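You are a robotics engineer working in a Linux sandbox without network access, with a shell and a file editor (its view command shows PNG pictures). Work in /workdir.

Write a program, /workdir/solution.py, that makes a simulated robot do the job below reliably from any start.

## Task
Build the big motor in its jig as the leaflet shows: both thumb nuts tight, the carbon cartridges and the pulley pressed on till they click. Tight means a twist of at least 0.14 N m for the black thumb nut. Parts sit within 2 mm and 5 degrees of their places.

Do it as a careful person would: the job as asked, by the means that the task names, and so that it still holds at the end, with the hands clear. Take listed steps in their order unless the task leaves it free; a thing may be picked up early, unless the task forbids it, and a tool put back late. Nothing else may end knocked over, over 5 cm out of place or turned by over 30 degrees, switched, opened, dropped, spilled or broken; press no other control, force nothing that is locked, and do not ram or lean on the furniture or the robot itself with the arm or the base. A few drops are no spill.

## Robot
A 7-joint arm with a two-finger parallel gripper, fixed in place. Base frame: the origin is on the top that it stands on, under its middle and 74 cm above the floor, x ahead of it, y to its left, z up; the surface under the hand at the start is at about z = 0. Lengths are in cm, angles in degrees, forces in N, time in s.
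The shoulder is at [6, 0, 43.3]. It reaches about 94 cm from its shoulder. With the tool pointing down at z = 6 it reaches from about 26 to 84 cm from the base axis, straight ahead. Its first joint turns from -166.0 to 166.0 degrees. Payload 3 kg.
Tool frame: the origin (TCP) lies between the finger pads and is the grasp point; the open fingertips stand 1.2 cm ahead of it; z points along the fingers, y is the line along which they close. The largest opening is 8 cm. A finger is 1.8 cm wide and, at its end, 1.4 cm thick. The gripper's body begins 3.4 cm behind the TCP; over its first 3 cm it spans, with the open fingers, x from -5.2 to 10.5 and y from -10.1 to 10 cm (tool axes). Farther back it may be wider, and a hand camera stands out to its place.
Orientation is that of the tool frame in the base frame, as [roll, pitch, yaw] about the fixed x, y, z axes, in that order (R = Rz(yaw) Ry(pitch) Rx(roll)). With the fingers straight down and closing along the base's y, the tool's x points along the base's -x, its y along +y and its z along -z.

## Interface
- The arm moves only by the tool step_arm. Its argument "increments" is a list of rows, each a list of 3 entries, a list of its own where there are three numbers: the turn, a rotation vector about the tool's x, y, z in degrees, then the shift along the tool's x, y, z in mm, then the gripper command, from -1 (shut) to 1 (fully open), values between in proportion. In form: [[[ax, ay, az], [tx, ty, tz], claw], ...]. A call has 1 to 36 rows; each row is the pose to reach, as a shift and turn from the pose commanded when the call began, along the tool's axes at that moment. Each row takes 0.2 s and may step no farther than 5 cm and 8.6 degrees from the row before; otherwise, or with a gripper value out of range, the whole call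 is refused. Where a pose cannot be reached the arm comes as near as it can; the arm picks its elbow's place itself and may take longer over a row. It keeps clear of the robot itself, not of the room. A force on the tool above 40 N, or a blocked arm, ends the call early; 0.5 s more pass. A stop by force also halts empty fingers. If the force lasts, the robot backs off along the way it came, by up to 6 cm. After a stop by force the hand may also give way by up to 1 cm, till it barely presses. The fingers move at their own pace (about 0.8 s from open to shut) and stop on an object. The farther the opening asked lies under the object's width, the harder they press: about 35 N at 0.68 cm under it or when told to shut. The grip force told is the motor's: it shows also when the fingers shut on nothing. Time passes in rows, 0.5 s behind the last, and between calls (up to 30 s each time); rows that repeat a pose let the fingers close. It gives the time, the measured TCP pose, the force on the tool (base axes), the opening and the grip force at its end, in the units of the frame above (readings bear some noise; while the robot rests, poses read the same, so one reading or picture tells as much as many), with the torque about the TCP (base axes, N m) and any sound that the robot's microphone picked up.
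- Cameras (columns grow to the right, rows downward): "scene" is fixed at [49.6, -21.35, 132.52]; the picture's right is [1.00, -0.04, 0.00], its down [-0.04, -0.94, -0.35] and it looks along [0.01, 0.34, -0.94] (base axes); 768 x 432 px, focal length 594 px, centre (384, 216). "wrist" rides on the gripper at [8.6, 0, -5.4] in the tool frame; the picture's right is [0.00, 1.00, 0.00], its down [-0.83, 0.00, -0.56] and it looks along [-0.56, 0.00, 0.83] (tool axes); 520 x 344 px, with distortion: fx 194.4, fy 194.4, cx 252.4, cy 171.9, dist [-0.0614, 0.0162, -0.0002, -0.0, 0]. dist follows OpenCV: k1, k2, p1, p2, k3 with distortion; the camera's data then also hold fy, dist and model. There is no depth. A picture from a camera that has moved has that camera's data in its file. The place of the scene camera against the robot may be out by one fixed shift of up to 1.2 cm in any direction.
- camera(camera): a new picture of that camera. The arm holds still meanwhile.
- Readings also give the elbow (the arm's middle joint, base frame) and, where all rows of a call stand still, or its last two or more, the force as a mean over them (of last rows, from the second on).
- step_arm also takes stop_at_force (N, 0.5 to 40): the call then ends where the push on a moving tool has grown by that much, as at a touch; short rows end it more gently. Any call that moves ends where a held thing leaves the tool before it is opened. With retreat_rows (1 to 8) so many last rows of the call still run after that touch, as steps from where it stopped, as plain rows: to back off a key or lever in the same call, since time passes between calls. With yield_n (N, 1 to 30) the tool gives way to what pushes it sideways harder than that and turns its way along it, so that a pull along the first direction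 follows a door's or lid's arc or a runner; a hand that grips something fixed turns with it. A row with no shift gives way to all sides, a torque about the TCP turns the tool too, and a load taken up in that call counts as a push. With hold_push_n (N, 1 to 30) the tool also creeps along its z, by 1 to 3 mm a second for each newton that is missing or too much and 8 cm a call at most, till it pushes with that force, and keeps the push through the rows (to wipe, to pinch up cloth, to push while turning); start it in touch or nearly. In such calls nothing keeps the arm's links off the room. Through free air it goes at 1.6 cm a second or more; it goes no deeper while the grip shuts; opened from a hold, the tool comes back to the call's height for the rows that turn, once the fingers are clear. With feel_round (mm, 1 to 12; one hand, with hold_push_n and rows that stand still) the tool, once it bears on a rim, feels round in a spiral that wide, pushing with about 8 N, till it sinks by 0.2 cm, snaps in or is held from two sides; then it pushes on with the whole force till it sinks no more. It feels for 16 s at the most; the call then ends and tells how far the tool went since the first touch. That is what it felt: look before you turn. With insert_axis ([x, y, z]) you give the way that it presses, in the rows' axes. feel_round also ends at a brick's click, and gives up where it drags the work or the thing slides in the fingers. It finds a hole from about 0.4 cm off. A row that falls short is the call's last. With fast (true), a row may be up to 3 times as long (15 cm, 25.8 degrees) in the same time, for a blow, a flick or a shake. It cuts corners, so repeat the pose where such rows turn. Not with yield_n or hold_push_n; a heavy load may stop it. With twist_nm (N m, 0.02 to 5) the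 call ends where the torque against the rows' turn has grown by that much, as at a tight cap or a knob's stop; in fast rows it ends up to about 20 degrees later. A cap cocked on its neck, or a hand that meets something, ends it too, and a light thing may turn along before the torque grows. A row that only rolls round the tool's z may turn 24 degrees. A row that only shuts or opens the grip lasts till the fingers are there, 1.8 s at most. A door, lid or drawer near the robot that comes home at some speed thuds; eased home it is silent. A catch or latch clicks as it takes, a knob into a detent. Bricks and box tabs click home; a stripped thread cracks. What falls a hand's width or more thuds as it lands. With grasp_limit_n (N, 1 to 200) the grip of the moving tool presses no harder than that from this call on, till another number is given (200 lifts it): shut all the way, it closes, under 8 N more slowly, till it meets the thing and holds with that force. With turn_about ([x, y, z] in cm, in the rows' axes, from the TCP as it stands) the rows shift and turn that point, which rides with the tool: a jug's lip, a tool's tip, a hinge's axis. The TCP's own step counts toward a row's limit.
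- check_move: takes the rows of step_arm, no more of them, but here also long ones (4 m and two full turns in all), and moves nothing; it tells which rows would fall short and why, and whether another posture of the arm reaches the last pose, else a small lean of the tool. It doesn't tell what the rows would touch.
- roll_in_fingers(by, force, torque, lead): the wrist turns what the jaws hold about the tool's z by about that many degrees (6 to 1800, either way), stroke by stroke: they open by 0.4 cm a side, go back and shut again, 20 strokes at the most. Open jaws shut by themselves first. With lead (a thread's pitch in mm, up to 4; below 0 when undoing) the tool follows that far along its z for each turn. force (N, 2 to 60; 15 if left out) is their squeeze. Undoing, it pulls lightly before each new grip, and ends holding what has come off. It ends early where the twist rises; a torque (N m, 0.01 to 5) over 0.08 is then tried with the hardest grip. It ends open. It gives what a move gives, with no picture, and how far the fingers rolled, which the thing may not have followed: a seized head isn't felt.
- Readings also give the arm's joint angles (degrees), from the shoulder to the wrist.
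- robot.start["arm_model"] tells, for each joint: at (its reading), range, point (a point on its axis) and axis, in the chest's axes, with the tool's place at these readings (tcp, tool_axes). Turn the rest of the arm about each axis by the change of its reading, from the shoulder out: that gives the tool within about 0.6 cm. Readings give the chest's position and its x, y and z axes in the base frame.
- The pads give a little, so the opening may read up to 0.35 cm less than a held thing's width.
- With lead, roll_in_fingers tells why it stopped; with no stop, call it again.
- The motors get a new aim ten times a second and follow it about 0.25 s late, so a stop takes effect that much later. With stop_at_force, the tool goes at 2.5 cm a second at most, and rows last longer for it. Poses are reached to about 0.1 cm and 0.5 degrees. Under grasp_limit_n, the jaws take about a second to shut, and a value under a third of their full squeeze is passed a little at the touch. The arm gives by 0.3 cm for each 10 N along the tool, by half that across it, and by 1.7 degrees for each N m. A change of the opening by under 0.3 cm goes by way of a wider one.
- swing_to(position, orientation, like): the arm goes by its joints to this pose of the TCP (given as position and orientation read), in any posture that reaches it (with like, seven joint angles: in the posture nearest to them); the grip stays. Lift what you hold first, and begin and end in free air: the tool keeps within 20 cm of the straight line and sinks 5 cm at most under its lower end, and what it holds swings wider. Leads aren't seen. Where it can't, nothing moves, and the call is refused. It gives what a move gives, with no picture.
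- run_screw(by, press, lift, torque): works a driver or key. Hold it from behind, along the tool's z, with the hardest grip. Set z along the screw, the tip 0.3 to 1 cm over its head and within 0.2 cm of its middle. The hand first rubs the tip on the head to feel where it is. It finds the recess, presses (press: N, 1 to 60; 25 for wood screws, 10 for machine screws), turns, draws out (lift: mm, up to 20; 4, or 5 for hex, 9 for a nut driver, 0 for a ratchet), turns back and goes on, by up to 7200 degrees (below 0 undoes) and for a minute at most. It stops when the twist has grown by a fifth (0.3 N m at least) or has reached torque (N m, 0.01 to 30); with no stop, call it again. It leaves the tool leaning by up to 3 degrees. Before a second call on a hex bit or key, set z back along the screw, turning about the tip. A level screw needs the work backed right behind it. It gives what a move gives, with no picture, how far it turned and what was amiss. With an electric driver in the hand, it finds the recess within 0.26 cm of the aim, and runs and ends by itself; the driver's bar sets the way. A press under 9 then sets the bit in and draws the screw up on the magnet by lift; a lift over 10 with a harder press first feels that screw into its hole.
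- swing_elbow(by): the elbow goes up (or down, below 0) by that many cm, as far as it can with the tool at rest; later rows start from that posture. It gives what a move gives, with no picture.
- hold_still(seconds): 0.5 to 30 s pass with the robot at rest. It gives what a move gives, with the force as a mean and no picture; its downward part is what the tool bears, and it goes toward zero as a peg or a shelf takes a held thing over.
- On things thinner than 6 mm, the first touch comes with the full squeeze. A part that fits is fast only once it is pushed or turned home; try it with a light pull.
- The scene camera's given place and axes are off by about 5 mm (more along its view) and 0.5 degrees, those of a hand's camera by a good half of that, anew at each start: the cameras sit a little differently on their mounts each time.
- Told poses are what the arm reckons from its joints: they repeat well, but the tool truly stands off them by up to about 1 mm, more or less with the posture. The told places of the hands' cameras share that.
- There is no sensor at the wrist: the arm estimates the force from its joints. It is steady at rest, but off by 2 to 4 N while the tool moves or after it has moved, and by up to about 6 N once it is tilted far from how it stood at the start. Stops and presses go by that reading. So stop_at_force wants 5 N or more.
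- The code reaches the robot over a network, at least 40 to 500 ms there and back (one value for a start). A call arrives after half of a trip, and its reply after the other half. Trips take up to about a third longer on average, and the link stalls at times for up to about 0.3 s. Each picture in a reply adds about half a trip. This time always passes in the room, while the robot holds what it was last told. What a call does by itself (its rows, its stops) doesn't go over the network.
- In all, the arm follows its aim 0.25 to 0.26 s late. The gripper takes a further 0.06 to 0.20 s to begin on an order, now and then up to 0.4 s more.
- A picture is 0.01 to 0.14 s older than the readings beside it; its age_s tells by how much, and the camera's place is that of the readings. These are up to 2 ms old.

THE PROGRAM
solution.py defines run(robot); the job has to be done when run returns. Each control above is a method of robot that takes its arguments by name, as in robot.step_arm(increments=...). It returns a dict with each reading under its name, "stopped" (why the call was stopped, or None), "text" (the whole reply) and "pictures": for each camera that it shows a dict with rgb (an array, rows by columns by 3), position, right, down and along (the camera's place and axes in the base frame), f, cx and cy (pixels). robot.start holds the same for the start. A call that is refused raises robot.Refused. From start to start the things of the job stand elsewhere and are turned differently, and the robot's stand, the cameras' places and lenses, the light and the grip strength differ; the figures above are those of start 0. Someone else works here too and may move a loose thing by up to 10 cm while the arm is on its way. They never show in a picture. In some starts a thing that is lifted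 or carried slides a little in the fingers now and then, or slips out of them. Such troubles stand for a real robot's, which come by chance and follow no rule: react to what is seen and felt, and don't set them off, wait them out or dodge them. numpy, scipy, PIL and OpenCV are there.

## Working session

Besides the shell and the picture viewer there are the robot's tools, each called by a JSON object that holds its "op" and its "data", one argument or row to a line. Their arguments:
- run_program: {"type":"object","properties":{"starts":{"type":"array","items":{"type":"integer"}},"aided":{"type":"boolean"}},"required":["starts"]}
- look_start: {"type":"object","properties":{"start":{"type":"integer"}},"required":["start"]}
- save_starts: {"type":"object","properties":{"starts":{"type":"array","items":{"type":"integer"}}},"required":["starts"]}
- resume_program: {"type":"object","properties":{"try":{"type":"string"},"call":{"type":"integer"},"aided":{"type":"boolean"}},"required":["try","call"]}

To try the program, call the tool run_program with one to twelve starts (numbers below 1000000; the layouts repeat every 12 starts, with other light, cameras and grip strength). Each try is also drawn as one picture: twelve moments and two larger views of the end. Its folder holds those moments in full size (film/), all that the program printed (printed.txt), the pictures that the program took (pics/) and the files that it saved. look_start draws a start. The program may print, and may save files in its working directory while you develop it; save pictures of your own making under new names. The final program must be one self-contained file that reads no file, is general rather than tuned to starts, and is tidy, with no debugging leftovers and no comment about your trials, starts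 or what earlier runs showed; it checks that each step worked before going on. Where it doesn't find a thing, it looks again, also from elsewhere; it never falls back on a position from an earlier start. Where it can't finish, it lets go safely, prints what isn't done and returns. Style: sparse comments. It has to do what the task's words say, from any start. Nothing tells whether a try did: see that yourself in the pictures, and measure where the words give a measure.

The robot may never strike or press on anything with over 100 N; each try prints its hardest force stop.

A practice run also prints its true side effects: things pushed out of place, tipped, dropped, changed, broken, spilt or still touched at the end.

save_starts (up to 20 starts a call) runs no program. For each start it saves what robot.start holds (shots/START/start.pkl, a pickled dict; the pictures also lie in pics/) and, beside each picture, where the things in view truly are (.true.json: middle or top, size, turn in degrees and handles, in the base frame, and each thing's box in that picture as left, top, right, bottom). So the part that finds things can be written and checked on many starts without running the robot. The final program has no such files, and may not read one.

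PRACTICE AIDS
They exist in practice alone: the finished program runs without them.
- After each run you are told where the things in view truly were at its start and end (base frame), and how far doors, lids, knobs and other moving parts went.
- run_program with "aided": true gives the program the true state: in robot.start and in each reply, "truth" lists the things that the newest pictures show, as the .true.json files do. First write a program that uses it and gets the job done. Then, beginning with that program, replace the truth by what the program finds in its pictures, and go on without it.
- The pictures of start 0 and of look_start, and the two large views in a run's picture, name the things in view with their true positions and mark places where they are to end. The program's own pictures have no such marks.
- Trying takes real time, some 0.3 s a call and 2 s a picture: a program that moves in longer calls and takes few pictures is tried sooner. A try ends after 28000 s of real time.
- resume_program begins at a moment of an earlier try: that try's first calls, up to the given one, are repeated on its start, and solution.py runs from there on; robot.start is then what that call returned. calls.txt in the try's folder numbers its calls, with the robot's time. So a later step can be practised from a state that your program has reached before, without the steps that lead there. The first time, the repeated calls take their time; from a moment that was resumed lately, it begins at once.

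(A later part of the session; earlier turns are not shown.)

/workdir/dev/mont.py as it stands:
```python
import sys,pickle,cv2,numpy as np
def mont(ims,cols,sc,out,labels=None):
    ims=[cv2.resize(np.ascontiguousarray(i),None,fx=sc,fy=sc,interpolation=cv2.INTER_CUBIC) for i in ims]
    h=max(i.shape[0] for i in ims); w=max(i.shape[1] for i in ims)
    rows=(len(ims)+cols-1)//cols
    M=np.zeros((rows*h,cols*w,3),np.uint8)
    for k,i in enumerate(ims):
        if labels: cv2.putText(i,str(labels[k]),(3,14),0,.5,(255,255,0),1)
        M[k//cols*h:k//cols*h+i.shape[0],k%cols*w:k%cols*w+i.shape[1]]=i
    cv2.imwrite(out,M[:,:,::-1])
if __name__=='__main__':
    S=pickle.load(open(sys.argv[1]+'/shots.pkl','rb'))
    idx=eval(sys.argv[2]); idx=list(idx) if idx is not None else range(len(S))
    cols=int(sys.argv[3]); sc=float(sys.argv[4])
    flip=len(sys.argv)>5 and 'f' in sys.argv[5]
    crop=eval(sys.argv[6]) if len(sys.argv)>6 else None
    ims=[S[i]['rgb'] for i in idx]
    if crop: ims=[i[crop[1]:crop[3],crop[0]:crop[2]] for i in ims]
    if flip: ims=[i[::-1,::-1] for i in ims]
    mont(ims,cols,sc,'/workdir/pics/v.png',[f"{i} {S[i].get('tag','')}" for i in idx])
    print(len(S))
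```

```bash
cd /workdir; cat src/e_find.py
```

```text
# ---------------------------------------------------------------- finding parts

# A line of tints (log R/G and log B/G, against the wood's), its breadth, the span of log brightness,
# and how much it counts against a material if it looks like the ground.
MATERIALS = {
    "red": ((1., .2), (.55, .05), .15, (-2.6, .3), 1.), "blue": ((-.7, .92), (-.35, .52), .1, (-2., .4), 1.),
    "brass": ((.02, -.3), (.22, -1.5), .1, (-1.5, 1.2), .7), "copper": ((.18, -.12), (.36, -.3), .08, (-1.2, .7), .7),
    "black": ((-.24, .35), (.05, -.05), .08, (-3., -.7), 1.), "white": ((-.19, .28), (-.1, .14), .04, (-.6, 1.), .7),
    "steel": ((-.23, .37), (-.1, .14), .04, (-.9, 1.4), .6), "mirror": ((-.25, .36), (0, 0), .05, (-1.5, 1.4), .1),
    "race": ((-.2, .33), (.3, .27), .08, (-1.2, 1.2), .7), "seal": ((.08, .28), (.6, .27), .08, (-1.3, .5), 1.),
    "mixed": ((-.25, .33), (.3, -.2), .1, (-2., -.3), .5), "ribbed": ((-.19, .28), (-.1, .14), .04, (-.9, 1.), .7)}
FAMILIES = [{"red"}, {"blue"}, {"brass", "copper"}, {"black", "mixed", "seal"},
            {"steel", "mirror", "race", "white", "ribbed"}]
CHANNEL = {name: k for k, name in enumerate(MATERIALS)}
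CLUTTER, SHOWN, EDGES, SLANTS = *range(len(MATERIALS), len(MATERIALS) + 3), 8
TABLE_TINT, WOOD_TINTS = (-.27, .32), ((.18, -.33), (.3, -.48))


def tints(rgb):
    level = np.log(rgb + 3)
    return level[..., ::2] - level[..., 1:2], level[..., 1]


def likeness(tint, a, b, breadth):
    a, run = np.float32(a), np.float32(b) - np.float32(a)
    u, v = tint[..., 0] - a[0], tint[..., 1] - a[1]
    share = np.clip((u * run[0] + v * run[1]) / max(run @ run, 1e-6), 0, 1)
    return np.exp(((u - share * run[0]) ** 2 + (v - share * run[1]) ** 2) / (-2 * breadth ** 2))


def between(x, low, high, soft=.2):
    return np.clip(np.minimum(x - low, high - x) / soft + 1, 0, 1)


def dots(view, P, radius):
    """Where balls round these points show."""
    mask, Q = np.zeros(view.size[::-1], np.uint8), view.camera.local(P)
    ahead = Q[:, 2] > .4 * np.hypot(Q[:, 0], Q[:, 1]) + .5
    sizes = np.round(2 * radius * view.focal[0] / Q[ahead, 2] + 2).astype(int)
    uv = np.round(view.project(P[ahead])).astype(np.int32)
    for size in np.unique(sizes):
        cv2.polylines(mask, np.repeat(uv[sizes == size, None], 2, 1), False, 1, int(size))
    return mask > 0


class Clues:
    """What each pixel of a view says for a material, for clutter and for an edge of each slant."""

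    def __init__(self, view, room):
        self.view, self.outlines = view, {}
        tint, level = tints(view.smooth)
        tint = tint - room.wood
        rays = view.rays(2)
        eye = room.jig.local(view.camera.p)
        rays = rays @ room.jig.R
        spot, low = (eye + rays * ((eye[2] - z) / np.maximum(-rays[:, 2:], .05)) for z in (BOARD_TOP, 0))
        on_board = view.spread(BOARD.distance(spot * (1, 1, 0)) < 0, 2)
        off_limits = (WORKSPACE.distance(spot) > 0) | (LABEL.distance(spot) < .01)
        off_limits |= ~view.shows(view.camera.p + 30 * rays @ room.jig.R.T, .2, -9)
        for solid, pose in room.solids:
            off_limits |= solid.hides(pose.local(room.jig(low)), pose.local(view.camera.p), .3)
        ground = np.where(on_board, likeness(tint, (0, 0), (0, 0), .05), likeness(tint, TABLE_TINT, TABLE_TINT, .035))
        self.hidden = view.spread(off_limits, 2) | dots(view, room.jig(BOARD_RIMS), .15)
        self.hidden[[0, -1]] = self.hidden[:, [0, -1]] = True
        weight = cv2.resize(ground * ~self.hidden + 1e-4, None, fx=.125, fy=.125, interpolation=cv2.INTER_AREA)
        coarse = cv2.resize(level, weight.shape[::-1], interpolation=cv2.INTER_AREA)
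        light = cv2.GaussianBlur(weight * coarse, (0, 0), 4) / cv2.GaussianBlur(weight, (0, 0), 4)
        level = level - cv2.resize(light, level.shape[::-1])
        ground = np.minimum(1.3 * ground, 1) * between(level, -.45, .45, .25)
        layers = [(1 - ground) * (1.5 * likeness(tint, a, b, breadth) * between(level, *span) - .5) - doubt * ground
                  for a, b, breadth, span, doubt in MATERIALS.values()]
        steps = self.steps(view)
        busy = cv2.blur(np.max(steps, 0), (7, 7))
        for name, cap in (("ribbed", 1.5 * busy), ("white", 1 - 1.3 * busy)):
            layers[CHANNEL[name]] = np.minimum(layers[CHANNEL[name]], cap)
        self.layers = (100 * np.stack(layers + [1 - ground, np.ones_like(ground)] + steps)).astype(np.int8)
        self.cover([])

    @staticmethod
    def steps(view):
        gx, gy = (cv2.Sobel(view.smooth, -1, *k, scale=1 / 8) for k in ((1, 0), (0, 1)))
        xx, xy, yy = (gx * gx).sum(2), (gx * gy).sum(2), (gy * gy).sum(2)
        floor, layers = 12 + .25 * cv2.blur(view.smooth.mean(2), (5, 5)), []
        for a in np.arange(SLANTS) * np.pi / SLANTS:
            c, s = float(np.cos(a)), float(np.sin(a))
            across = np.maximum(c * c * xx + 2 * c * s * xy + s * s * yy, 0)
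            step = np.sqrt(across) * (across / (xx + yy + 1e-3)) ** 2 / floor
            layers.append(np.clip(cv2.dilate(step, CROSS) / .12 - .7, -.6, 1))
        return layers

    def cover(self, things):
        """Leave out of account what these things explain."""
        self.open = ~self.hidden
        for thing in things:
            self.explain(thing)

    def explain(self, thing):
        if thing.pose not in self.outlines:
            self.outlines[thing.pose] = np.flatnonzero(dots(self.view, thing.pose(thing.shape.points), .28))
        self.open.flat[self.outlines[thing.pose]] = False

    def read(self, channels, uv):
        height, width = self.hidden.shape
        u, v = (np.clip(uv[..., k] + .5, 0, n - 1).astype(np.int32) for k, n in enumerate((width, height)))
        index = v * width + u
        return self.layers.take(index + channels * (height * width)) * self.open.take(index)

    def marks(self, kind, poses):
        """Stencil points of a part in these poses, with their channels and weights and the pose each belongs to."""
        found = [stencil_for(kind, pose, self.view.camera.p) for pose in poses]
        P, T, channels, weights = (np.concatenate(k) for k in zip(*found))
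        uv = self.view.project(P)
        along = self.view.project(P + .02 * T) - uv
        slant = np.round(np.arctan2(-along[:, 0], along[:, 1]) * SLANTS / np.pi).astype(int) % SLANTS
        channels = (channels + slant * (channels == EDGES)).astype(np.int32)
        return P, uv, channels, weights, np.cumsum([0] + [len(k[0]) for k in found[:-1]])

    def slide(self, kind, poses, shifts):
        """Evidence for each pose at each of the level shifts."""
        P, uv, channels, weights, firsts = self.marks(kind, poses)
        slopes = np.stack([self.view.project(P + k) - self.view.project(P - k) for k in (X, Y)]).reshape(2, -1) / 2
        spots = (shifts[:, :2].astype(np.float32) @ slopes.astype(np.float32)).reshape(len(shifts), -1, 2)
        return np.add.reduceat(self.read(channels, spots + uv.astype(np.float32)) * (weights / 100), firsts, 1)

    def weigh(self, kind, pose):
        """The evidence for a part, the most that this view could give, and the most if nothing were hidden."""
        _, uv, channels, weights, _ = self.marks(kind, [pose])
        most = weights.clip(0)
        return np.array([self.read(channels, uv) @ weights / 100, self.read(SHOWN, uv) @ most / 100, most.sum()])


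CROSS = cv2.getStructuringElement(cv2.MORPH_CROSS, (3, 3))
BOARD_RIMS = Convex(BOARD.corners.clip((-99, -99, 0))).rims(.2)


@functools.cache
def stencil(shape, azimuth, tilt, distance):
    """Points on the faces, on the edges and just outside a shape as seen from one side."""
    eye = shape.middle + distance * rot(Z * azimuth) @ rot(Y * tilt) @ Z
    facing = np.sum(shape.normals * unit(eye - shape.points), 1)
    faces = np.flatnonzero(facing > .15)
    area = shape.areas[faces] * facing[faces]
    faces = faces[np.searchsorted(np.cumsum(area), (np.arange(60) + .5) / 60 * area.sum())]
    faces = faces[~shape.hides(shape.points[faces] + .05 * shape.normals[faces], eye)]
    step = max(.2, shape.radius / 9)
    P, T = shape.edges(eye, step)
    ray = unit(P - eye)
    length = step * np.linalg.norm(np.cross(T, ray), axis=1)
    beside = np.stack([P + k * unit(np.cross(T, ray)) for k in (.4, -.4)])
    behind = (beside + 2 * shape.radius * unit(beside - eye)).reshape(-1, 3)
    clear = ~shape.hides(behind, eye).reshape(2, -1)
    points = np.vstack([shape.points[faces], P, beside[clear]])
    tangents = np.vstack([np.tile(X, (len(faces), 1)), T, np.tile(X, (clear.sum(), 1))])
    channels = np.r_[[CHANNEL[k] for k in shape.materials[faces]], [EDGES] * len(P), [CLUTTER] * clear.sum()]
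    weights = np.r_[[area.sum() / 60] * len(faces), length * np.where(clear.any(0), .45, .2),
                    -.2 * np.tile(length, (2, 1))[clear]]
    return points, tangents, channels.astype(int), weights.astype(np.float32)


def stencil_for(kind, pose, eye):
    x, y, z = pose.local(eye) - kind.shape.middle
    azimuth, tilt = math.degrees(math.atan2(y, x)), math.degrees(math.atan2(math.hypot(x, y), z))
    if kind.turns:
        key = 15 * round(azimuth / 15), 12 * round(tilt / 12)
    else:
        key, pose = (0, 6 * round(tilt / 6)), pose @ at(yaw=azimuth)
    points, tangents, channels, weights = stencil(kind.shape, *key, 12 if math.hypot(x, y, z) < 18 else 26)
    return pose(points), tangents @ pose.R.T, channels, weights


class Finder:
    """Explains a set of views by the parts that stand or lie about."""
    TILE = 4.

    def __init__(self, room, views):
        self.room, self.clues = room, [Clues(view, room) for view in views]
        self.cover()

    def cover(self, *without):
        for k in self.clues:
            k.cover(self.room.things(*without))

    def focus(self, kind, thing=None):
        """For a part among other things: leave out of account only what resembles it or stands before it."""
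        others = self.room.things(thing)
        P = np.vstack([k.pose(k.shape.points) for k in others])
        alike = np.isin(np.concatenate([k.shape.materials for k in others]),
                        [name for family in FAMILIES if family & set(kind.colours) for name in family])
        for k in self.clues:
            depth = norm(thing.middle - k.view.camera.p) - .3 * kind.shape.radius if thing else 0
            k.open = ~k.hidden & ~dots(k.view, P[alike | (np.linalg.norm(P - k.view.camera.p, axis=1) < depth)], .18)

    def single_out(self, thing):
        if self.room.raises(thing):
            self.focus(thing.kind, thing)
        else:
            self.cover(thing)

    def nearest(self, point, count=4):
        seeing = [k for k in self.clues if k.view.shows(point[None], -.5)[0] and norm(k.view.camera.p - point) < 48]
        return sorted(seeing, key=lambda k: norm(k.view.camera.p - point))[:count]

    def judge(self, thing):
        """Notes the evidence for a thing, which share of the possible that is, and how much of it was in view."""
        evidence, possible, whole = sum((k.weigh(thing.kind, thing.pose) for k in self.nearest(thing.middle)),
                                        np.zeros(3))
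        views = max(1, len(self.nearest(thing.middle)))
        thing.evidence, thing.quality = evidence / views, evidence / max(possible, .3 * whole, 1e-3)
        thing.seen = possible / max(whole, 1e-3) * views
        return thing

    def polish(self, thing, spread=(.5, .5, .04, .2, .2, 10), reaches=(3, 2, 1.5, 1.5)):
        views, others = [k.view for k in self.nearest(thing.middle)], self.room.before(thing)
        if views:
            thing.pose = refine(thing.shape, thing.pose, views, spread, others=others, reaches=reaches)
            thing.hits = agreement(thing.shape, thing.pose, views, others)
        return self.judge(thing)

    def freed(self, kind, pose):
        return self.polish(Thing(kind.shape, pose, kind), (.5, .5, .4, 10, 10, 10), (5, 3, 2, 1.5, 1.5))

    def pegged(self):
        return [Thing(BEARING.shape, self.room.jig @ at(*xy, PEG_SHOULDER), BEARING) for xy in PEGS]

    def study(self, thing):
        """Settle from close views how a part rests: level on the ground, or else leaning or lying on something."""
        kind, dice, reach = thing.kind, np.random.default_rng(0), min(2., .5 + .7 * thing.shape.radius)
        poses = [k.pose for k in self.guesses(thing.middle * (1, 1, 0), kind, kind.rests, reach)]
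        poses += [k.turned(Z * 180, k(kind.shape.middle)) for k in poses if abs(k.axis[2]) < .9 and not kind.reversible]
        poses += [k.pose for k in self.pegged() if kind is BEARING and norm(k.middle - thing.middle) < 1.5]
        if kind.lies(thing.pose) or not poses:
            poses.append(kind.resting(thing.pose.R, thing.middle[:2], self.room.floor(thing.middle, .3)))
        level = [self.polish(Thing(kind.shape, k, kind)) for k in poses]
        count, most = (max(3, *k) for k in ([len(k.hits) for k in level], [k.evidence for k in level]))

        def merit(k):
            return np.sum(k.hits - .35) / count + .3 * k.evidence / most + .03 * (k.pose.axis[2] > .9)

        def shaken(k, spread):
            return nudged(k.pose, dice.normal(size=6) * spread, kind.shape.middle)

        for k in [k for k in level if k.evidence > .7 * max(k.evidence for k in level) or k is max(level, key=merit)]:
            for turn in (-7, 7, -14, 14, 0, 0) if kind.turns or abs(k.pose.axis[2]) < .9 else (0, 0):
                pose = shaken(k, (.2, .2, 0, 0, 0, 0)).turned(Z * turn, k.middle)
                k = max(k, self.polish(Thing(kind.shape, pose, kind), reaches=(4, 3, 2, 1.5, 1.5)), key=merit)
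            level.append(k)
        level = max(level, key=merit)
        if len(self.clues) < 2 and level.share > .45:
            return level
        loose = [self.freed(kind, k.pose) for k in (level, thing)]
        if level.share < .56 and level.quality > .2 and len(self.clues) > 1:
            heights = level.middle[2] + np.arange(-.6, 1.3, .45)
            loose += self.scan(kind, level.middle, 1.2, .3, heights, 10)
            for _ in range(16):
                loose.append(self.freed(kind, shaken(max(loose, key=merit), np.repeat([.2, 9], 3))))
        best = max((k for k in loose if self.room.supports(k)), key=merit, default=level)
        differs = (angle(best.pose.R[2], level.pose.R[2]) > max(4.5, 9 / kind.shape.radius)
                   or abs(best.middle[2] - level.middle[2]) > .4)
        note('  study', level.share, merit(level), best.share, merit(best), differs, len(loose))  #dev
        return best if differs and merit(best) > merit(level) + .08 else level

    def scan(self, kind, spot, reach, step, heights, count):
        """The likeliest few poses of a part near this spot, at these heights and turned in any way."""
        clues, found = self.nearest(spot), []
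        shifts = lifted(np.mgrid[-reach:reach + .1:step, -reach:reach + .1:step].reshape(2, -1).T, 0)
        spins = range(0, 360 // kind.turns, 45) if kind.turns else [0]
        turns = [rot(Z * yaw) @ rot(Y * tilt) @ rot(Z * (spin - yaw))
                 for tilt in range(0, 91 if kind.reversible else 181, 30)
                 for yaw in np.arange(0, 360, 30 / max(np.sin(np.radians(tilt)), .05)) for spin in spins]
        for height, R in itertools.product(heights if clues else [], turns):
            pose = Pose((*spot[:2], height) - R @ kind.shape.middle, R)
            evidence = sum(k.slide(kind, [pose], shifts) for k in clues)
            found.append((evidence.max(), pose.moved(shifts[evidence.argmax()])))
        return [self.freed(kind, pose) for _, pose in sorted(found, key=lambda k: -k[0])[:count]]

    def hunt(self, kind, spot):
        """The part that best explains the views near this spot, wherever it is caught, or None."""
        self.focus(kind)
        top = max(k.pose(k.shape.hull)[:, 2].max() for k in self.room.things()) + 1
        things = self.scan(kind, spot, 4., .4, np.arange(BOARD_TOP + .5, top, .8), 25)
        note(*[x for k in sorted(things, key=lambda k: -k.evidence * k.share)[:4] for x in ('\n   cand', k.middle, angle(k.pose.axis, Z), k.evidence, k.quality, k.share, len(k.hits), self.room.has_room_for(k))])  #dev
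        things = [k for k in things
                  if k.hits.sum() > .4 * len(k.hits) + 5 and k.quality > .25 and self.room.has_room_for(k)]
        return max(things, key=lambda k: k.evidence * k.share, default=None)

    def spots(self):
        """Middles of the tiles in which something unexplained shows."""
        low, high = WORKSPACE.corners.min(0), WORKSPACE.corners.max(0)
        grid = np.mgrid[low[0]:high[0]:.4, low[1]:high[1]:.4].reshape(2, -1).T
        P = self.room.jig(lifted(grid, 0))
        P[:, 2], busy = self.room.floor(P), np.zeros(len(P), bool)
        for height in (.6, 2.2, 5.):
            clutter, shown = np.zeros((2, len(P)))
            for k in self.clues:
                near = np.linalg.norm(P - k.view.camera.p, axis=1) < 42
                near &= k.view.camera.local(P)[:, 2] > 6
                uv = k.view.project(P[near] + Z * height)
                clutter[near] += k.read(CLUTTER, uv)
                shown[near] += k.read(SHOWN, uv)
            busy |= (shown >= 100 * min(2, len(self.clues))) & (clutter > .72 * shown)
        tiles, counts = np.unique(np.round(grid[busy] / self.TILE), axis=0, return_counts=True)
        return list(self.room.jig(lifted(tiles[counts > 1] * self.TILE, 0)))

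    def guesses(self, spot, kind, rests, reach=TILE / 2 + .7):
        """The likeliest place of a part near this spot, for each way that it may rest."""
        clues = self.nearest(spot + Z * (self.room.floor(spot) + 1), 3)
        step = .25 if kind.shape.radius < 2 else .35
        shifts = lifted(np.mgrid[-reach:reach + .01:step, -reach:reach + .01:step].reshape(2, -1).T, 0)
        floors, found = self.room.floor(spot + shifts, .3), []
        for rest, floor in itertools.product(rests if clues else [], np.unique(floors)):
            span = 360 // kind.turns if kind.turns and abs(rest[2, 2]) > .99 else 360 * (abs(rest[2, 2]) < .99)
            yaws = np.arange(0, span or 1, 15 if kind.shape.radius < 3 else 9)
            poses = [kind.resting(rot(Z * yaw) @ rest, spot[:2], floor) for yaw in yaws]
            level = shifts[floors == floor]
            evidence = np.hstack([sum(k.slide(kind, poses[n:n + 8], level) for k in clues)
                                  for n in range(0, len(poses), 8)])
            best = np.unravel_index(evidence.argmax(), evidence.shape)
            found.append(self.judge(Thing(kind.shape, poses[best[1]].moved(level[best[0]]), kind)))
        return found

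    def likely(self, spot, kind):
        """Whether enough of a main colour of the part shows near this spot."""
        reach = self.TILE / 2 + kind.shape.radius / 2
        P = spot + lifted(np.mgrid[-reach:reach:.3, -reach:reach:.3].reshape(2, -1).T, self.room.floor(spot) + 1)
        areas = [(k.read(CHANNEL[colour], k.view.project(P)) > 30).sum() * .09
                 for k in self.nearest(P.mean(0), 3) for colour in kind.colours]
        return max(areas, default=0) > .25 * kind.shape.radius

    def accept(self, guesses, least):
        """Take the guesses that explain most, one by one, as long as each still adds something."""
        taken, guesses = [], [k for k in guesses if k.quality > least - .15]
        polished = set()
        while guesses:
            best = max(guesses, key=lambda k: k.evidence)
            if best not in polished:
                polished.add(self.polish(best))
                continue
            guesses.remove(best)
            if best.quality > least and best.seen > .8 and self.room.lacks(best.kind) and self.room.has_room_for(best):
                taken.append(best)
                self.room.parts.append(best)
                for k in self.clues:
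                    k.explain(best)
                guesses = [self.judge(k) if norm(k.middle - best.middle) < 15 else k for k in guesses]
                guesses = [k for k in guesses if k.quality > least - .15 and self.room.lacks(k.kind)]
        return taken

    def search(self):
        taken = self.accept([self.judge(k) for k in self.pegged()], .3)
        for lying, least in ((False, .5), (True, .22)):
            taken += self.accept([guess for spot in self.spots() for kind in KIT
                                  if self.room.lacks(kind) and self.likely(spot, kind)
                                  for guess in self.guesses(spot, kind, [k for k in kind.rests
                                                                         if lying or abs(k[2, 2]) > .99])], least)
        return taken


class Colouring:
    """Tells a part from its background by the colours that one view shows on it and round it."""

    def __init__(self, view, thing, others):
        self.view, self.shape, self.others, radius = view, thing.shape, others, thing.shape.radius
        P, areas = self.faces(thing.pose)
        plane = turn_onto(Z, view.camera.p - thing.middle)
        around = thing.middle + lifted(np.mgrid[-1:1:32j, -1:1:32j].reshape(2, -1).T * (radius + 1.2), 0) @ plane.T
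        around = around[view.shows(around, .1)]
        near, on = (sample(dots(view, thing.pose(self.shape.points), k).astype(np.float32), view.project(around))
                    for k in (1.5, .3))
        self.area = areas.sum() + .5
        self.samples = [(self.colours(P), areas / self.area),
                        (self.colours(around), (near - on) / (np.sum(near - on) + 1))]

    def colours(self, P):
        tint, level = tints(sample(self.view.smooth, self.view.project(P)) + 10)
        return np.column_stack([tint / .06, level / .25])

    def faces(self, pose):
        """The surface points that the view shows, and how large each looks."""
        eye, shape = self.view.camera.p, self.shape
        P, ray = pose(shape.points), pose.local(eye) - shape.points
        areas = (shape.areas * np.sum(shape.normals * unit(ray), 1)
                 * (norm(pose.local(eye) - shape.middle) ** 2 / (ray ** 2).sum(1)))
        keep = (areas > 0) & self.view.shows(P, .05)
        keep[keep] = ~shape.hides(shape.points[keep] + .05 * shape.normals[keep], pose.local(eye))
        for other in self.others:
            keep[keep] = ~other.shape.hides(other.pose.local(P[keep]), other.pose.local(eye), .02)
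        return P[keep], areas[keep]

    def match(self, pose):
        """From -1 to 1, how well the part in this pose covers its own colours and no others."""
        P, areas = self.faces(pose)
        own, other = (np.exp(-.5 * cdist(self.colours(P), k, "sqeuclidean")) @ w for k, w in self.samples)
        return areas @ ((own - other) / (own + other + 1e-3)) / self.area


def find_jig(views):
    """The jig's rough pose and the tint of its board, or None."""
    size, centre = 161, np.array([50., 0.])
    P = lifted(np.mgrid[:size, :size][::-1].reshape(2, -1).T - size // 2 + centre, BOARD_TOP)
    seen = [(k.shows(P), tints(sample(k.smooth, k.project(P)))[0]) for k in views]
    votes = sum(shown * (2 * likeness(tint, *WOOD_TINTS, .11) - 1) for shown, tint in seen)
    wood = np.clip(votes, -1, 1).reshape(size, size).astype(np.float32)
    found = []
    for yaw in range(0, 180, 2):
        warp = cv2.getRotationMatrix2D((size // 2, size // 2), yaw, 1)
        upright = cv2.warpAffine(wood, warp, (size, size))
        inner, outer = (cv2.boxFilter(upright, -1, k, normalize=False) for k in ((73, 33), (81, 41)))
        _, score, _, spot = cv2.minMaxLoc(2 * inner - outer)
        found.append((score, yaw, cv2.invertAffineTransform(warp) @ (*spot, 1) - size // 2 + centre))
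    score, yaw, middle = max(found, key=lambda k: k[0])
    if score < .4 * 72 * 32:
        return None
    shape = Group([(PLANK, Pose()), (BELL, Pose())] + FIXTURES, BOARD.corners.mean(0))
    jigs = [refine(shape, at(*middle, 0, k) @ at(*-shape.middle[:2]), views, [2, 2, .05, .05, .05, 3],
                   reaches=(6, 5, 4, 3, 2, 2)) for k in (yaw, yaw + 180)]
    jig = max(jigs, key=lambda k: agreement(shape, k, views).mean())
    on_board = BOARD.distance(jig.local(P) * (1, 1, 0)) < -.9
    return at(*jig.p[:2], 0, jig.yaw), np.median(np.vstack([tint[shown & on_board] for shown, tint in seen]), 0)
```

```bash
cd /workdir; cat dev/tail.py | cut -c1-200; cat dev/ed.py; cat dev/surveys.py; cat dev/verifs.py; cat dev/rl.py
```

```text
import ctypes, pickle, time, traceback, resource
NAMES = {'ball bearing': BEARING, 'blue pole piece': BLUE_POLE, 'red pole piece': RED_POLE, 'armature': ARMATURE, 'brass spacer': SPACER,
         'steel motor housing': HOUSING, 'motor end plate': PLATE, 'black thumb nut': NUT, 'carbon cartridge': CARTRIDGE,
         'white impeller': IMPELLER, 'brass pulley': PULLEY}
KINDS = {k.name: k for k in KIT}
class D:
    shots, calls, step, aided, truth = 0, 0, 'jig', False, []
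def fmt(k):
    if isinstance(k, np.ndarray): return '[' + ' '.join(f'{x:.2f}' for x in k.flat) + ']'
    return f'{k:.2f}' if isinstance(k, (float, np.floating)) else str(k)
def note(*a):
    with open('log.txt', 'a') as f: print(*map(fmt, a), f'#{D.shots - 1}', file=f)
def record(*a):
    with open('rec.pkl', 'ab') as f: pickle.dump(a, f)
def fitted(kind, pose): record('fit', D.shots - 1, kind.name, pose.p, pose.R)
def anchored(jig, arm): record('jig', D.shots - 1, jig.p, jig.R)
def tail(rep):
    return ' | '.join(k for k in rep['text'].split('\n') if not k.startswith(('t:', 'position', 'orientation', 'wrist_force', 'mean force', 'ft_torque', 'grip', 'joint', 'elbow', 'chest', 'truth')))[:
def truth_of(arm, thing):
    us = [u for u in D.truth if NAMES.get(u['name']) is thing.kind]
    if us:
        u = min(us, key=lambda u: norm(u['centre'] - thing.middle))
        note('  TRUE', (u['centre'] - thing.middle) @ arm.room.jig.R, u['yaw'], u['tilt'])
def quality_of(room, thing, view):
    F = Finder(room, [view]); F.focus(thing.kind, thing); F.judge(thing); return np.array([thing.quality, thing.seen])
def state(arm):
    room = arm.room
    return dict(jig=room.jig and (room.jig.p, room.jig.R), wood=getattr(room, 'wood', None), aim=(arm.aim.p, arm.aim.R),
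                opening=arm.opening, squeeze=arm.squeeze, lens=(arm.lens.p, arm.lens.R), clicks=arm.clicks,
                parts=[(t.kind.name, t.pose.p, t.pose.R, t.fitted, t.moves, t.misses) for t in room.parts],
                held=room.parts.index(room.held) if room.held in room.parts else None, in_hand=arm.in_hand and (arm.in_hand.p, arm.in_hand.R))
def restore(room, s):
    room.set_jig(Pose(*s['jig'])); room.wood = s['wood']; room.parts = []
    for n, p, R, f, mv, ms in s['parts']:
        t = Thing(KINDS[n].shape, Pose(p, R), KINDS[n]); t.fitted, t.moves, t.misses = f, mv, ms; room.parts.append(t)
    room.held = None if s['held'] is None else room.parts[s['held']]
def mark(b, step):
    D.step = step.name
    pickle.dump(dict(state(b.arm), step=STEPS.index(step), leads=b.lookout.leads, calls=D.calls), open(f'state{D.calls}.pkl', 'wb'))
    note('STEP', STEPS.index(step), step.name, 'call', D.calls, 't', b.arm.reply['t'], 'cpu', time.process_time(), 'MB', resource.getrusage(0).ru_maxrss // 1024, np.round(b.arm.reply['joint angles']).
_look = Arm.look
def look(self):
    v = _look(self); c = v.camera
    D.shots += 1
    if D.aided: D.truth = self.robot.hold_still(seconds=.5).get('truth', [])
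    record('shot', D.shots - 1, dict(rgb=v.rgb.astype(np.uint8), position=c.p, right=c.R[:, 0], down=c.R[:, 1], along=c.R[:, 2], f=v.focal[0], fy=v.focal[1],
           cx=v.centre[0] + .5, cy=v.centre[1] + .5, dist=v.dist, p=v.tool.p, R=v.tool.R, w=v.width, tag=D.step, state=state(self), truth=D.truth, t=self.reply['t']))
    return v
Arm.look = look
class Count:
    def __init__(s, r):
        s.r, s.start, s.Refused = r, r.start, r.Refused
        if 'wrist' not in r.start['pictures']: s.start = pickle.load(open('/workdir/shots/2/start.pkl', 'rb'))
    def __getattr__(s, k):
        def f(**kw):
            D.calls += 1; ctypes.CDLL(None).malloc_trim(0)
            try: r = getattr(s.r, k)(**kw)
            except s.Refused as e:
                note('   REFUSED', k, str(e)[:400]); raise
            with open('moves.txt', 'a') as f:
                print(D.calls, k, len(kw.get('increments', [])), {a: b for a, b in kw.items() if a not in ('increments', 'grasp_limit_n')}, r.get('t'), r.get('position'), r.get('orientation'), r.get('
            if r.get('heard'): note('   HEARD', r.get('heard'), r['t'])
            if r.get('stopped') and 'as much as was asked' not in r['text']: note('   STOPPED', tail(r))
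            return r
        return f
RESUME = None
LAST = 99
_run = run
def run(robot):
    D.aided = 'truth' in robot.start
    robot = Count(robot)
    try:
        if RESUME:
            s = pickle.load(open(RESUME, 'rb')); D.calls = s['calls']
            def found(self): return []
            def init(b, robot, _init=Builder.__init__):
                _init(b, robot); a = b.arm; restore(b.room, s); a.read(robot.hold_still(seconds=.5))
                a.aim, a.opening, a.squeeze, a.lens = Pose(*s['aim']), s['opening'], s['squeeze'], Pose(*s['lens'])
                b.lookout.leads, b.lookout.find_jig = s['leads'], lambda: []
                def once(views=(),**k): del b.lookout.survey
                b.lookout.survey = once
                b.first = s['step']
            Builder.__init__ = init
            _attempt = Builder.attempt
            Builder.attempt = lambda b, step: not b.first <= STEPS.index(step) <= LAST or _attempt(b, step)
        _run(robot)
    except BaseException:
        traceback.print_exc(); note('CRASH', traceback.format_exc()[-900:])
    note('END call', D.calls, 'cpu', time.process_time(), 'MB', resource.getrusage(0).ru_maxrss // 1024)
import os; os.chdir('/workdir')
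def sub(f,a,b):
    s=open(f).read()
    if a not in s: print('NOT FOUND',f,a[:70]); return
    open(f,'w').write(s.replace(a,b,1))
def cut(f,a,b,new):
    s=open(f).read()
    if a not in s or b not in s[s.index(a):]: print('NOT FOUND',f,a[:70]); return
    i=s.index(a); j=s.index(b,i) if b else len(s); open(f,'w').write(s[:i]+new+s[j:])
import sys; sys.path.insert(0,'dev')
from rl import *
def note(*a): pass
import rl; rl.note=note
for run in sys.argv[1:]:
    V=rec(run); idx=[i for i in V if V[i].tag=='jig']
    last=V[idx[-1]]; room=room_at(last); room.parts=[]
    lens=Pose(*last.raw['state']['lens']); views=[V[i] for i in idx[-14:]]
    for v in views: v.lens=lens
    t=time.process_time(); found=Finder(room,views).search()
    ref=room_at(V[idx[-1]+1]).parts
    out=[]
    for k in found:
        d=min([norm(k.middle-r.middle) for r in ref if r.kind is k.kind],default=99)
        out.append(f"{k.kind.name.split()[-1 if 'pole' not in k.kind.name else 0][:4]} {k.quality:.2f}/{k.share:.2f}"+(f" NEW{fmt(k.middle)}" if d>1.5 else ''))
    print(run[-3:],len(found),f'{time.process_time()-t:.0f}s',' '.join(out),flush=True)
import sys; sys.path.insert(0,'dev')
from rl import *
def note(*a): pass
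class Rims:
    def __init__(self, shape): self.shape, self.middle = shape, shape.middle
    def edges(self, eye, step):
        P, T = self.shape.edges(eye, step); keep = np.abs(T[:, 2]) < .5
        return P[keep], T[keep]
def test(v,kind,ks=(0,.4,.8,1.2)):
    arm=Still(v); L=Lookout(arm); room=arm.room
    t=[k for k in room.parts if k.kind is kind and k.fitted]
    if not t: return ''
    t=t[0]; place,others=L.anchor(v,t)@room.jig.inv()@t.pose,room.before(t); out=''
    for sh in (t.shape,Rims(t.shape)):
        poses=[refine(sh,place.moved(Z*k),[v],[.07,.07,.15,1,1,2],others=others) for k in ks]
        hits=[agreement(sh,k,[v],others) for k in poses]
        out+=f' n{len(hits[0])} '+' '.join(f'{k.sum()/(len(k)+5):.2f}' for k in hits)+' |'
    return out
if __name__=='__main__':
    V=rec('033_start101')
    for i in (38,39,40,41,42,51,53,58,63): print(i,'blue',test(V[i],BLUE_POLE),'red',test(V[i],RED_POLE))
    for d in sorted(glob.glob('runs/033_*'))+sorted(glob.glob('runs/027_*'))[:6]:
        L=open(d+'/log.txt').read(); s=L[L.rindex('STEP 5'):L.index('STEP 6')]
        V=rec(d[5:])
        for l in s.split('\n'):
            if l.startswith(' verify'): print(d[-3:],l.split('#')[-1],test(V[int(l.split('#')[-1])],HOUSING))
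# replay helpers: from rl import *
import glob,pickle,sys,os
for f in sorted(glob.glob('/workdir/src/*.py'))+['/workdir/dev/tail.py']:
    exec(compile(open(f).read(),f,'exec'))
sys.path.insert(0,'/workdir/dev')
from mont import mont
def note(*a): print(*map(fmt,a))
def record(*a): pass
def folder(run): return sorted(glob.glob(f'/workdir/runs/{run}*'))[-1]
def rec(run):
    V={}
    with open(folder(run)+'/rec.pkl','rb') as f:
        while True:
            try: a=pickle.load(f)
            except Exception: break
            if a[0]=='shot':
                s=a[2]; T=Pose(s['p'],s['R']); v=View(s,T,s['w'],T.inv()@Pose(s['position'],np.column_stack([s[k] for k in ('right','down','along')]))@Pose(*s['state'].get('mount',((0,0,0),)))); v.raw=s; v.tag=s['tag']; v.fits=[]; v.n=a[1]; V[a[1]]=v
            elif a[0]=='fit': V[a[1]].fits.append((KINDS[a[2]].shape,Pose(*a[3:])))
            elif a[0]=='jig': V[a[1]].fits.append((BELL,Pose(*a[2:])))
    return V
def room_at(v):
    room=Room(); restore(room,v.raw['state']); return room
class Still(Arm):
    def __init__(s,v):
        st=v.raw['state']; s.room=room_at(v); s.kinematics=Kinematics(pickle.load(open('/workdir/shots/2/start.pkl','rb')))
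        s.tool,s.width,s.aim,s.opening,s.lens=v.tool,v.width,Pose(*st['aim']),st['opening'],Pose(*st['lens']); s.in_hand=st['in_hand'] and Pose(*st['in_hand']); s.look=lambda:v
    def reaches(s,p): return True
def overlay(v,items,half=70,sc=3.5,centre=None,flip=True,margin=.12,others=()):
    uvs=[seen_edges(v,sh,po,others,spacing=2.5,margin=margin)[1] for sh,po in items]
    c=v.project(items[0][1](items[0][0].middle) if centre is None else centre)
    o=np.round(c-half).astype(int)
    im=cv2.warpAffine(v.rgb,np.array([[1/sc,0,o[0]],[0,1/sc,o[1]]],float),(int(2*half*sc),)*2,flags=cv2.INTER_CUBIC|cv2.WARP_INVERSE_MAP).clip(0,255)
    im=(255*(im/255)**.75).astype(np.uint8)
    for uv,col in zip(uvs,[(0,255,0),(0,255,255),(255,0,255),(255,255,0)]*9):
        for p in uv: cv2.circle(im,tuple(np.round((p-o)*sc*16).astype(int).tolist()),16,col,-1,cv2.LINE_AA,4)
    return np.ascontiguousarray(im[::-1,::-1]) if flip else im
def show(V,idx,cols=3,half=70,sc=3,dz=2.,draw=True,parts=False,centre=None):
    ims=[]
    for i in idx:
        v=V[i]; items=list(v.fits)+([(t.shape,t.pose) for t in room_at(v).things() if t.kind] if parts else [])
        ims.append(overlay(v,items if draw else [],half,sc,v.tool(Z*dz) if centre is None else centre) if half else v.rgb[::-1,::-1])
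    mont(ims,cols,1 if half else sc,'/workdir/pics/v.png',[f'{i} {V[i].tag}' for i in idx])
```

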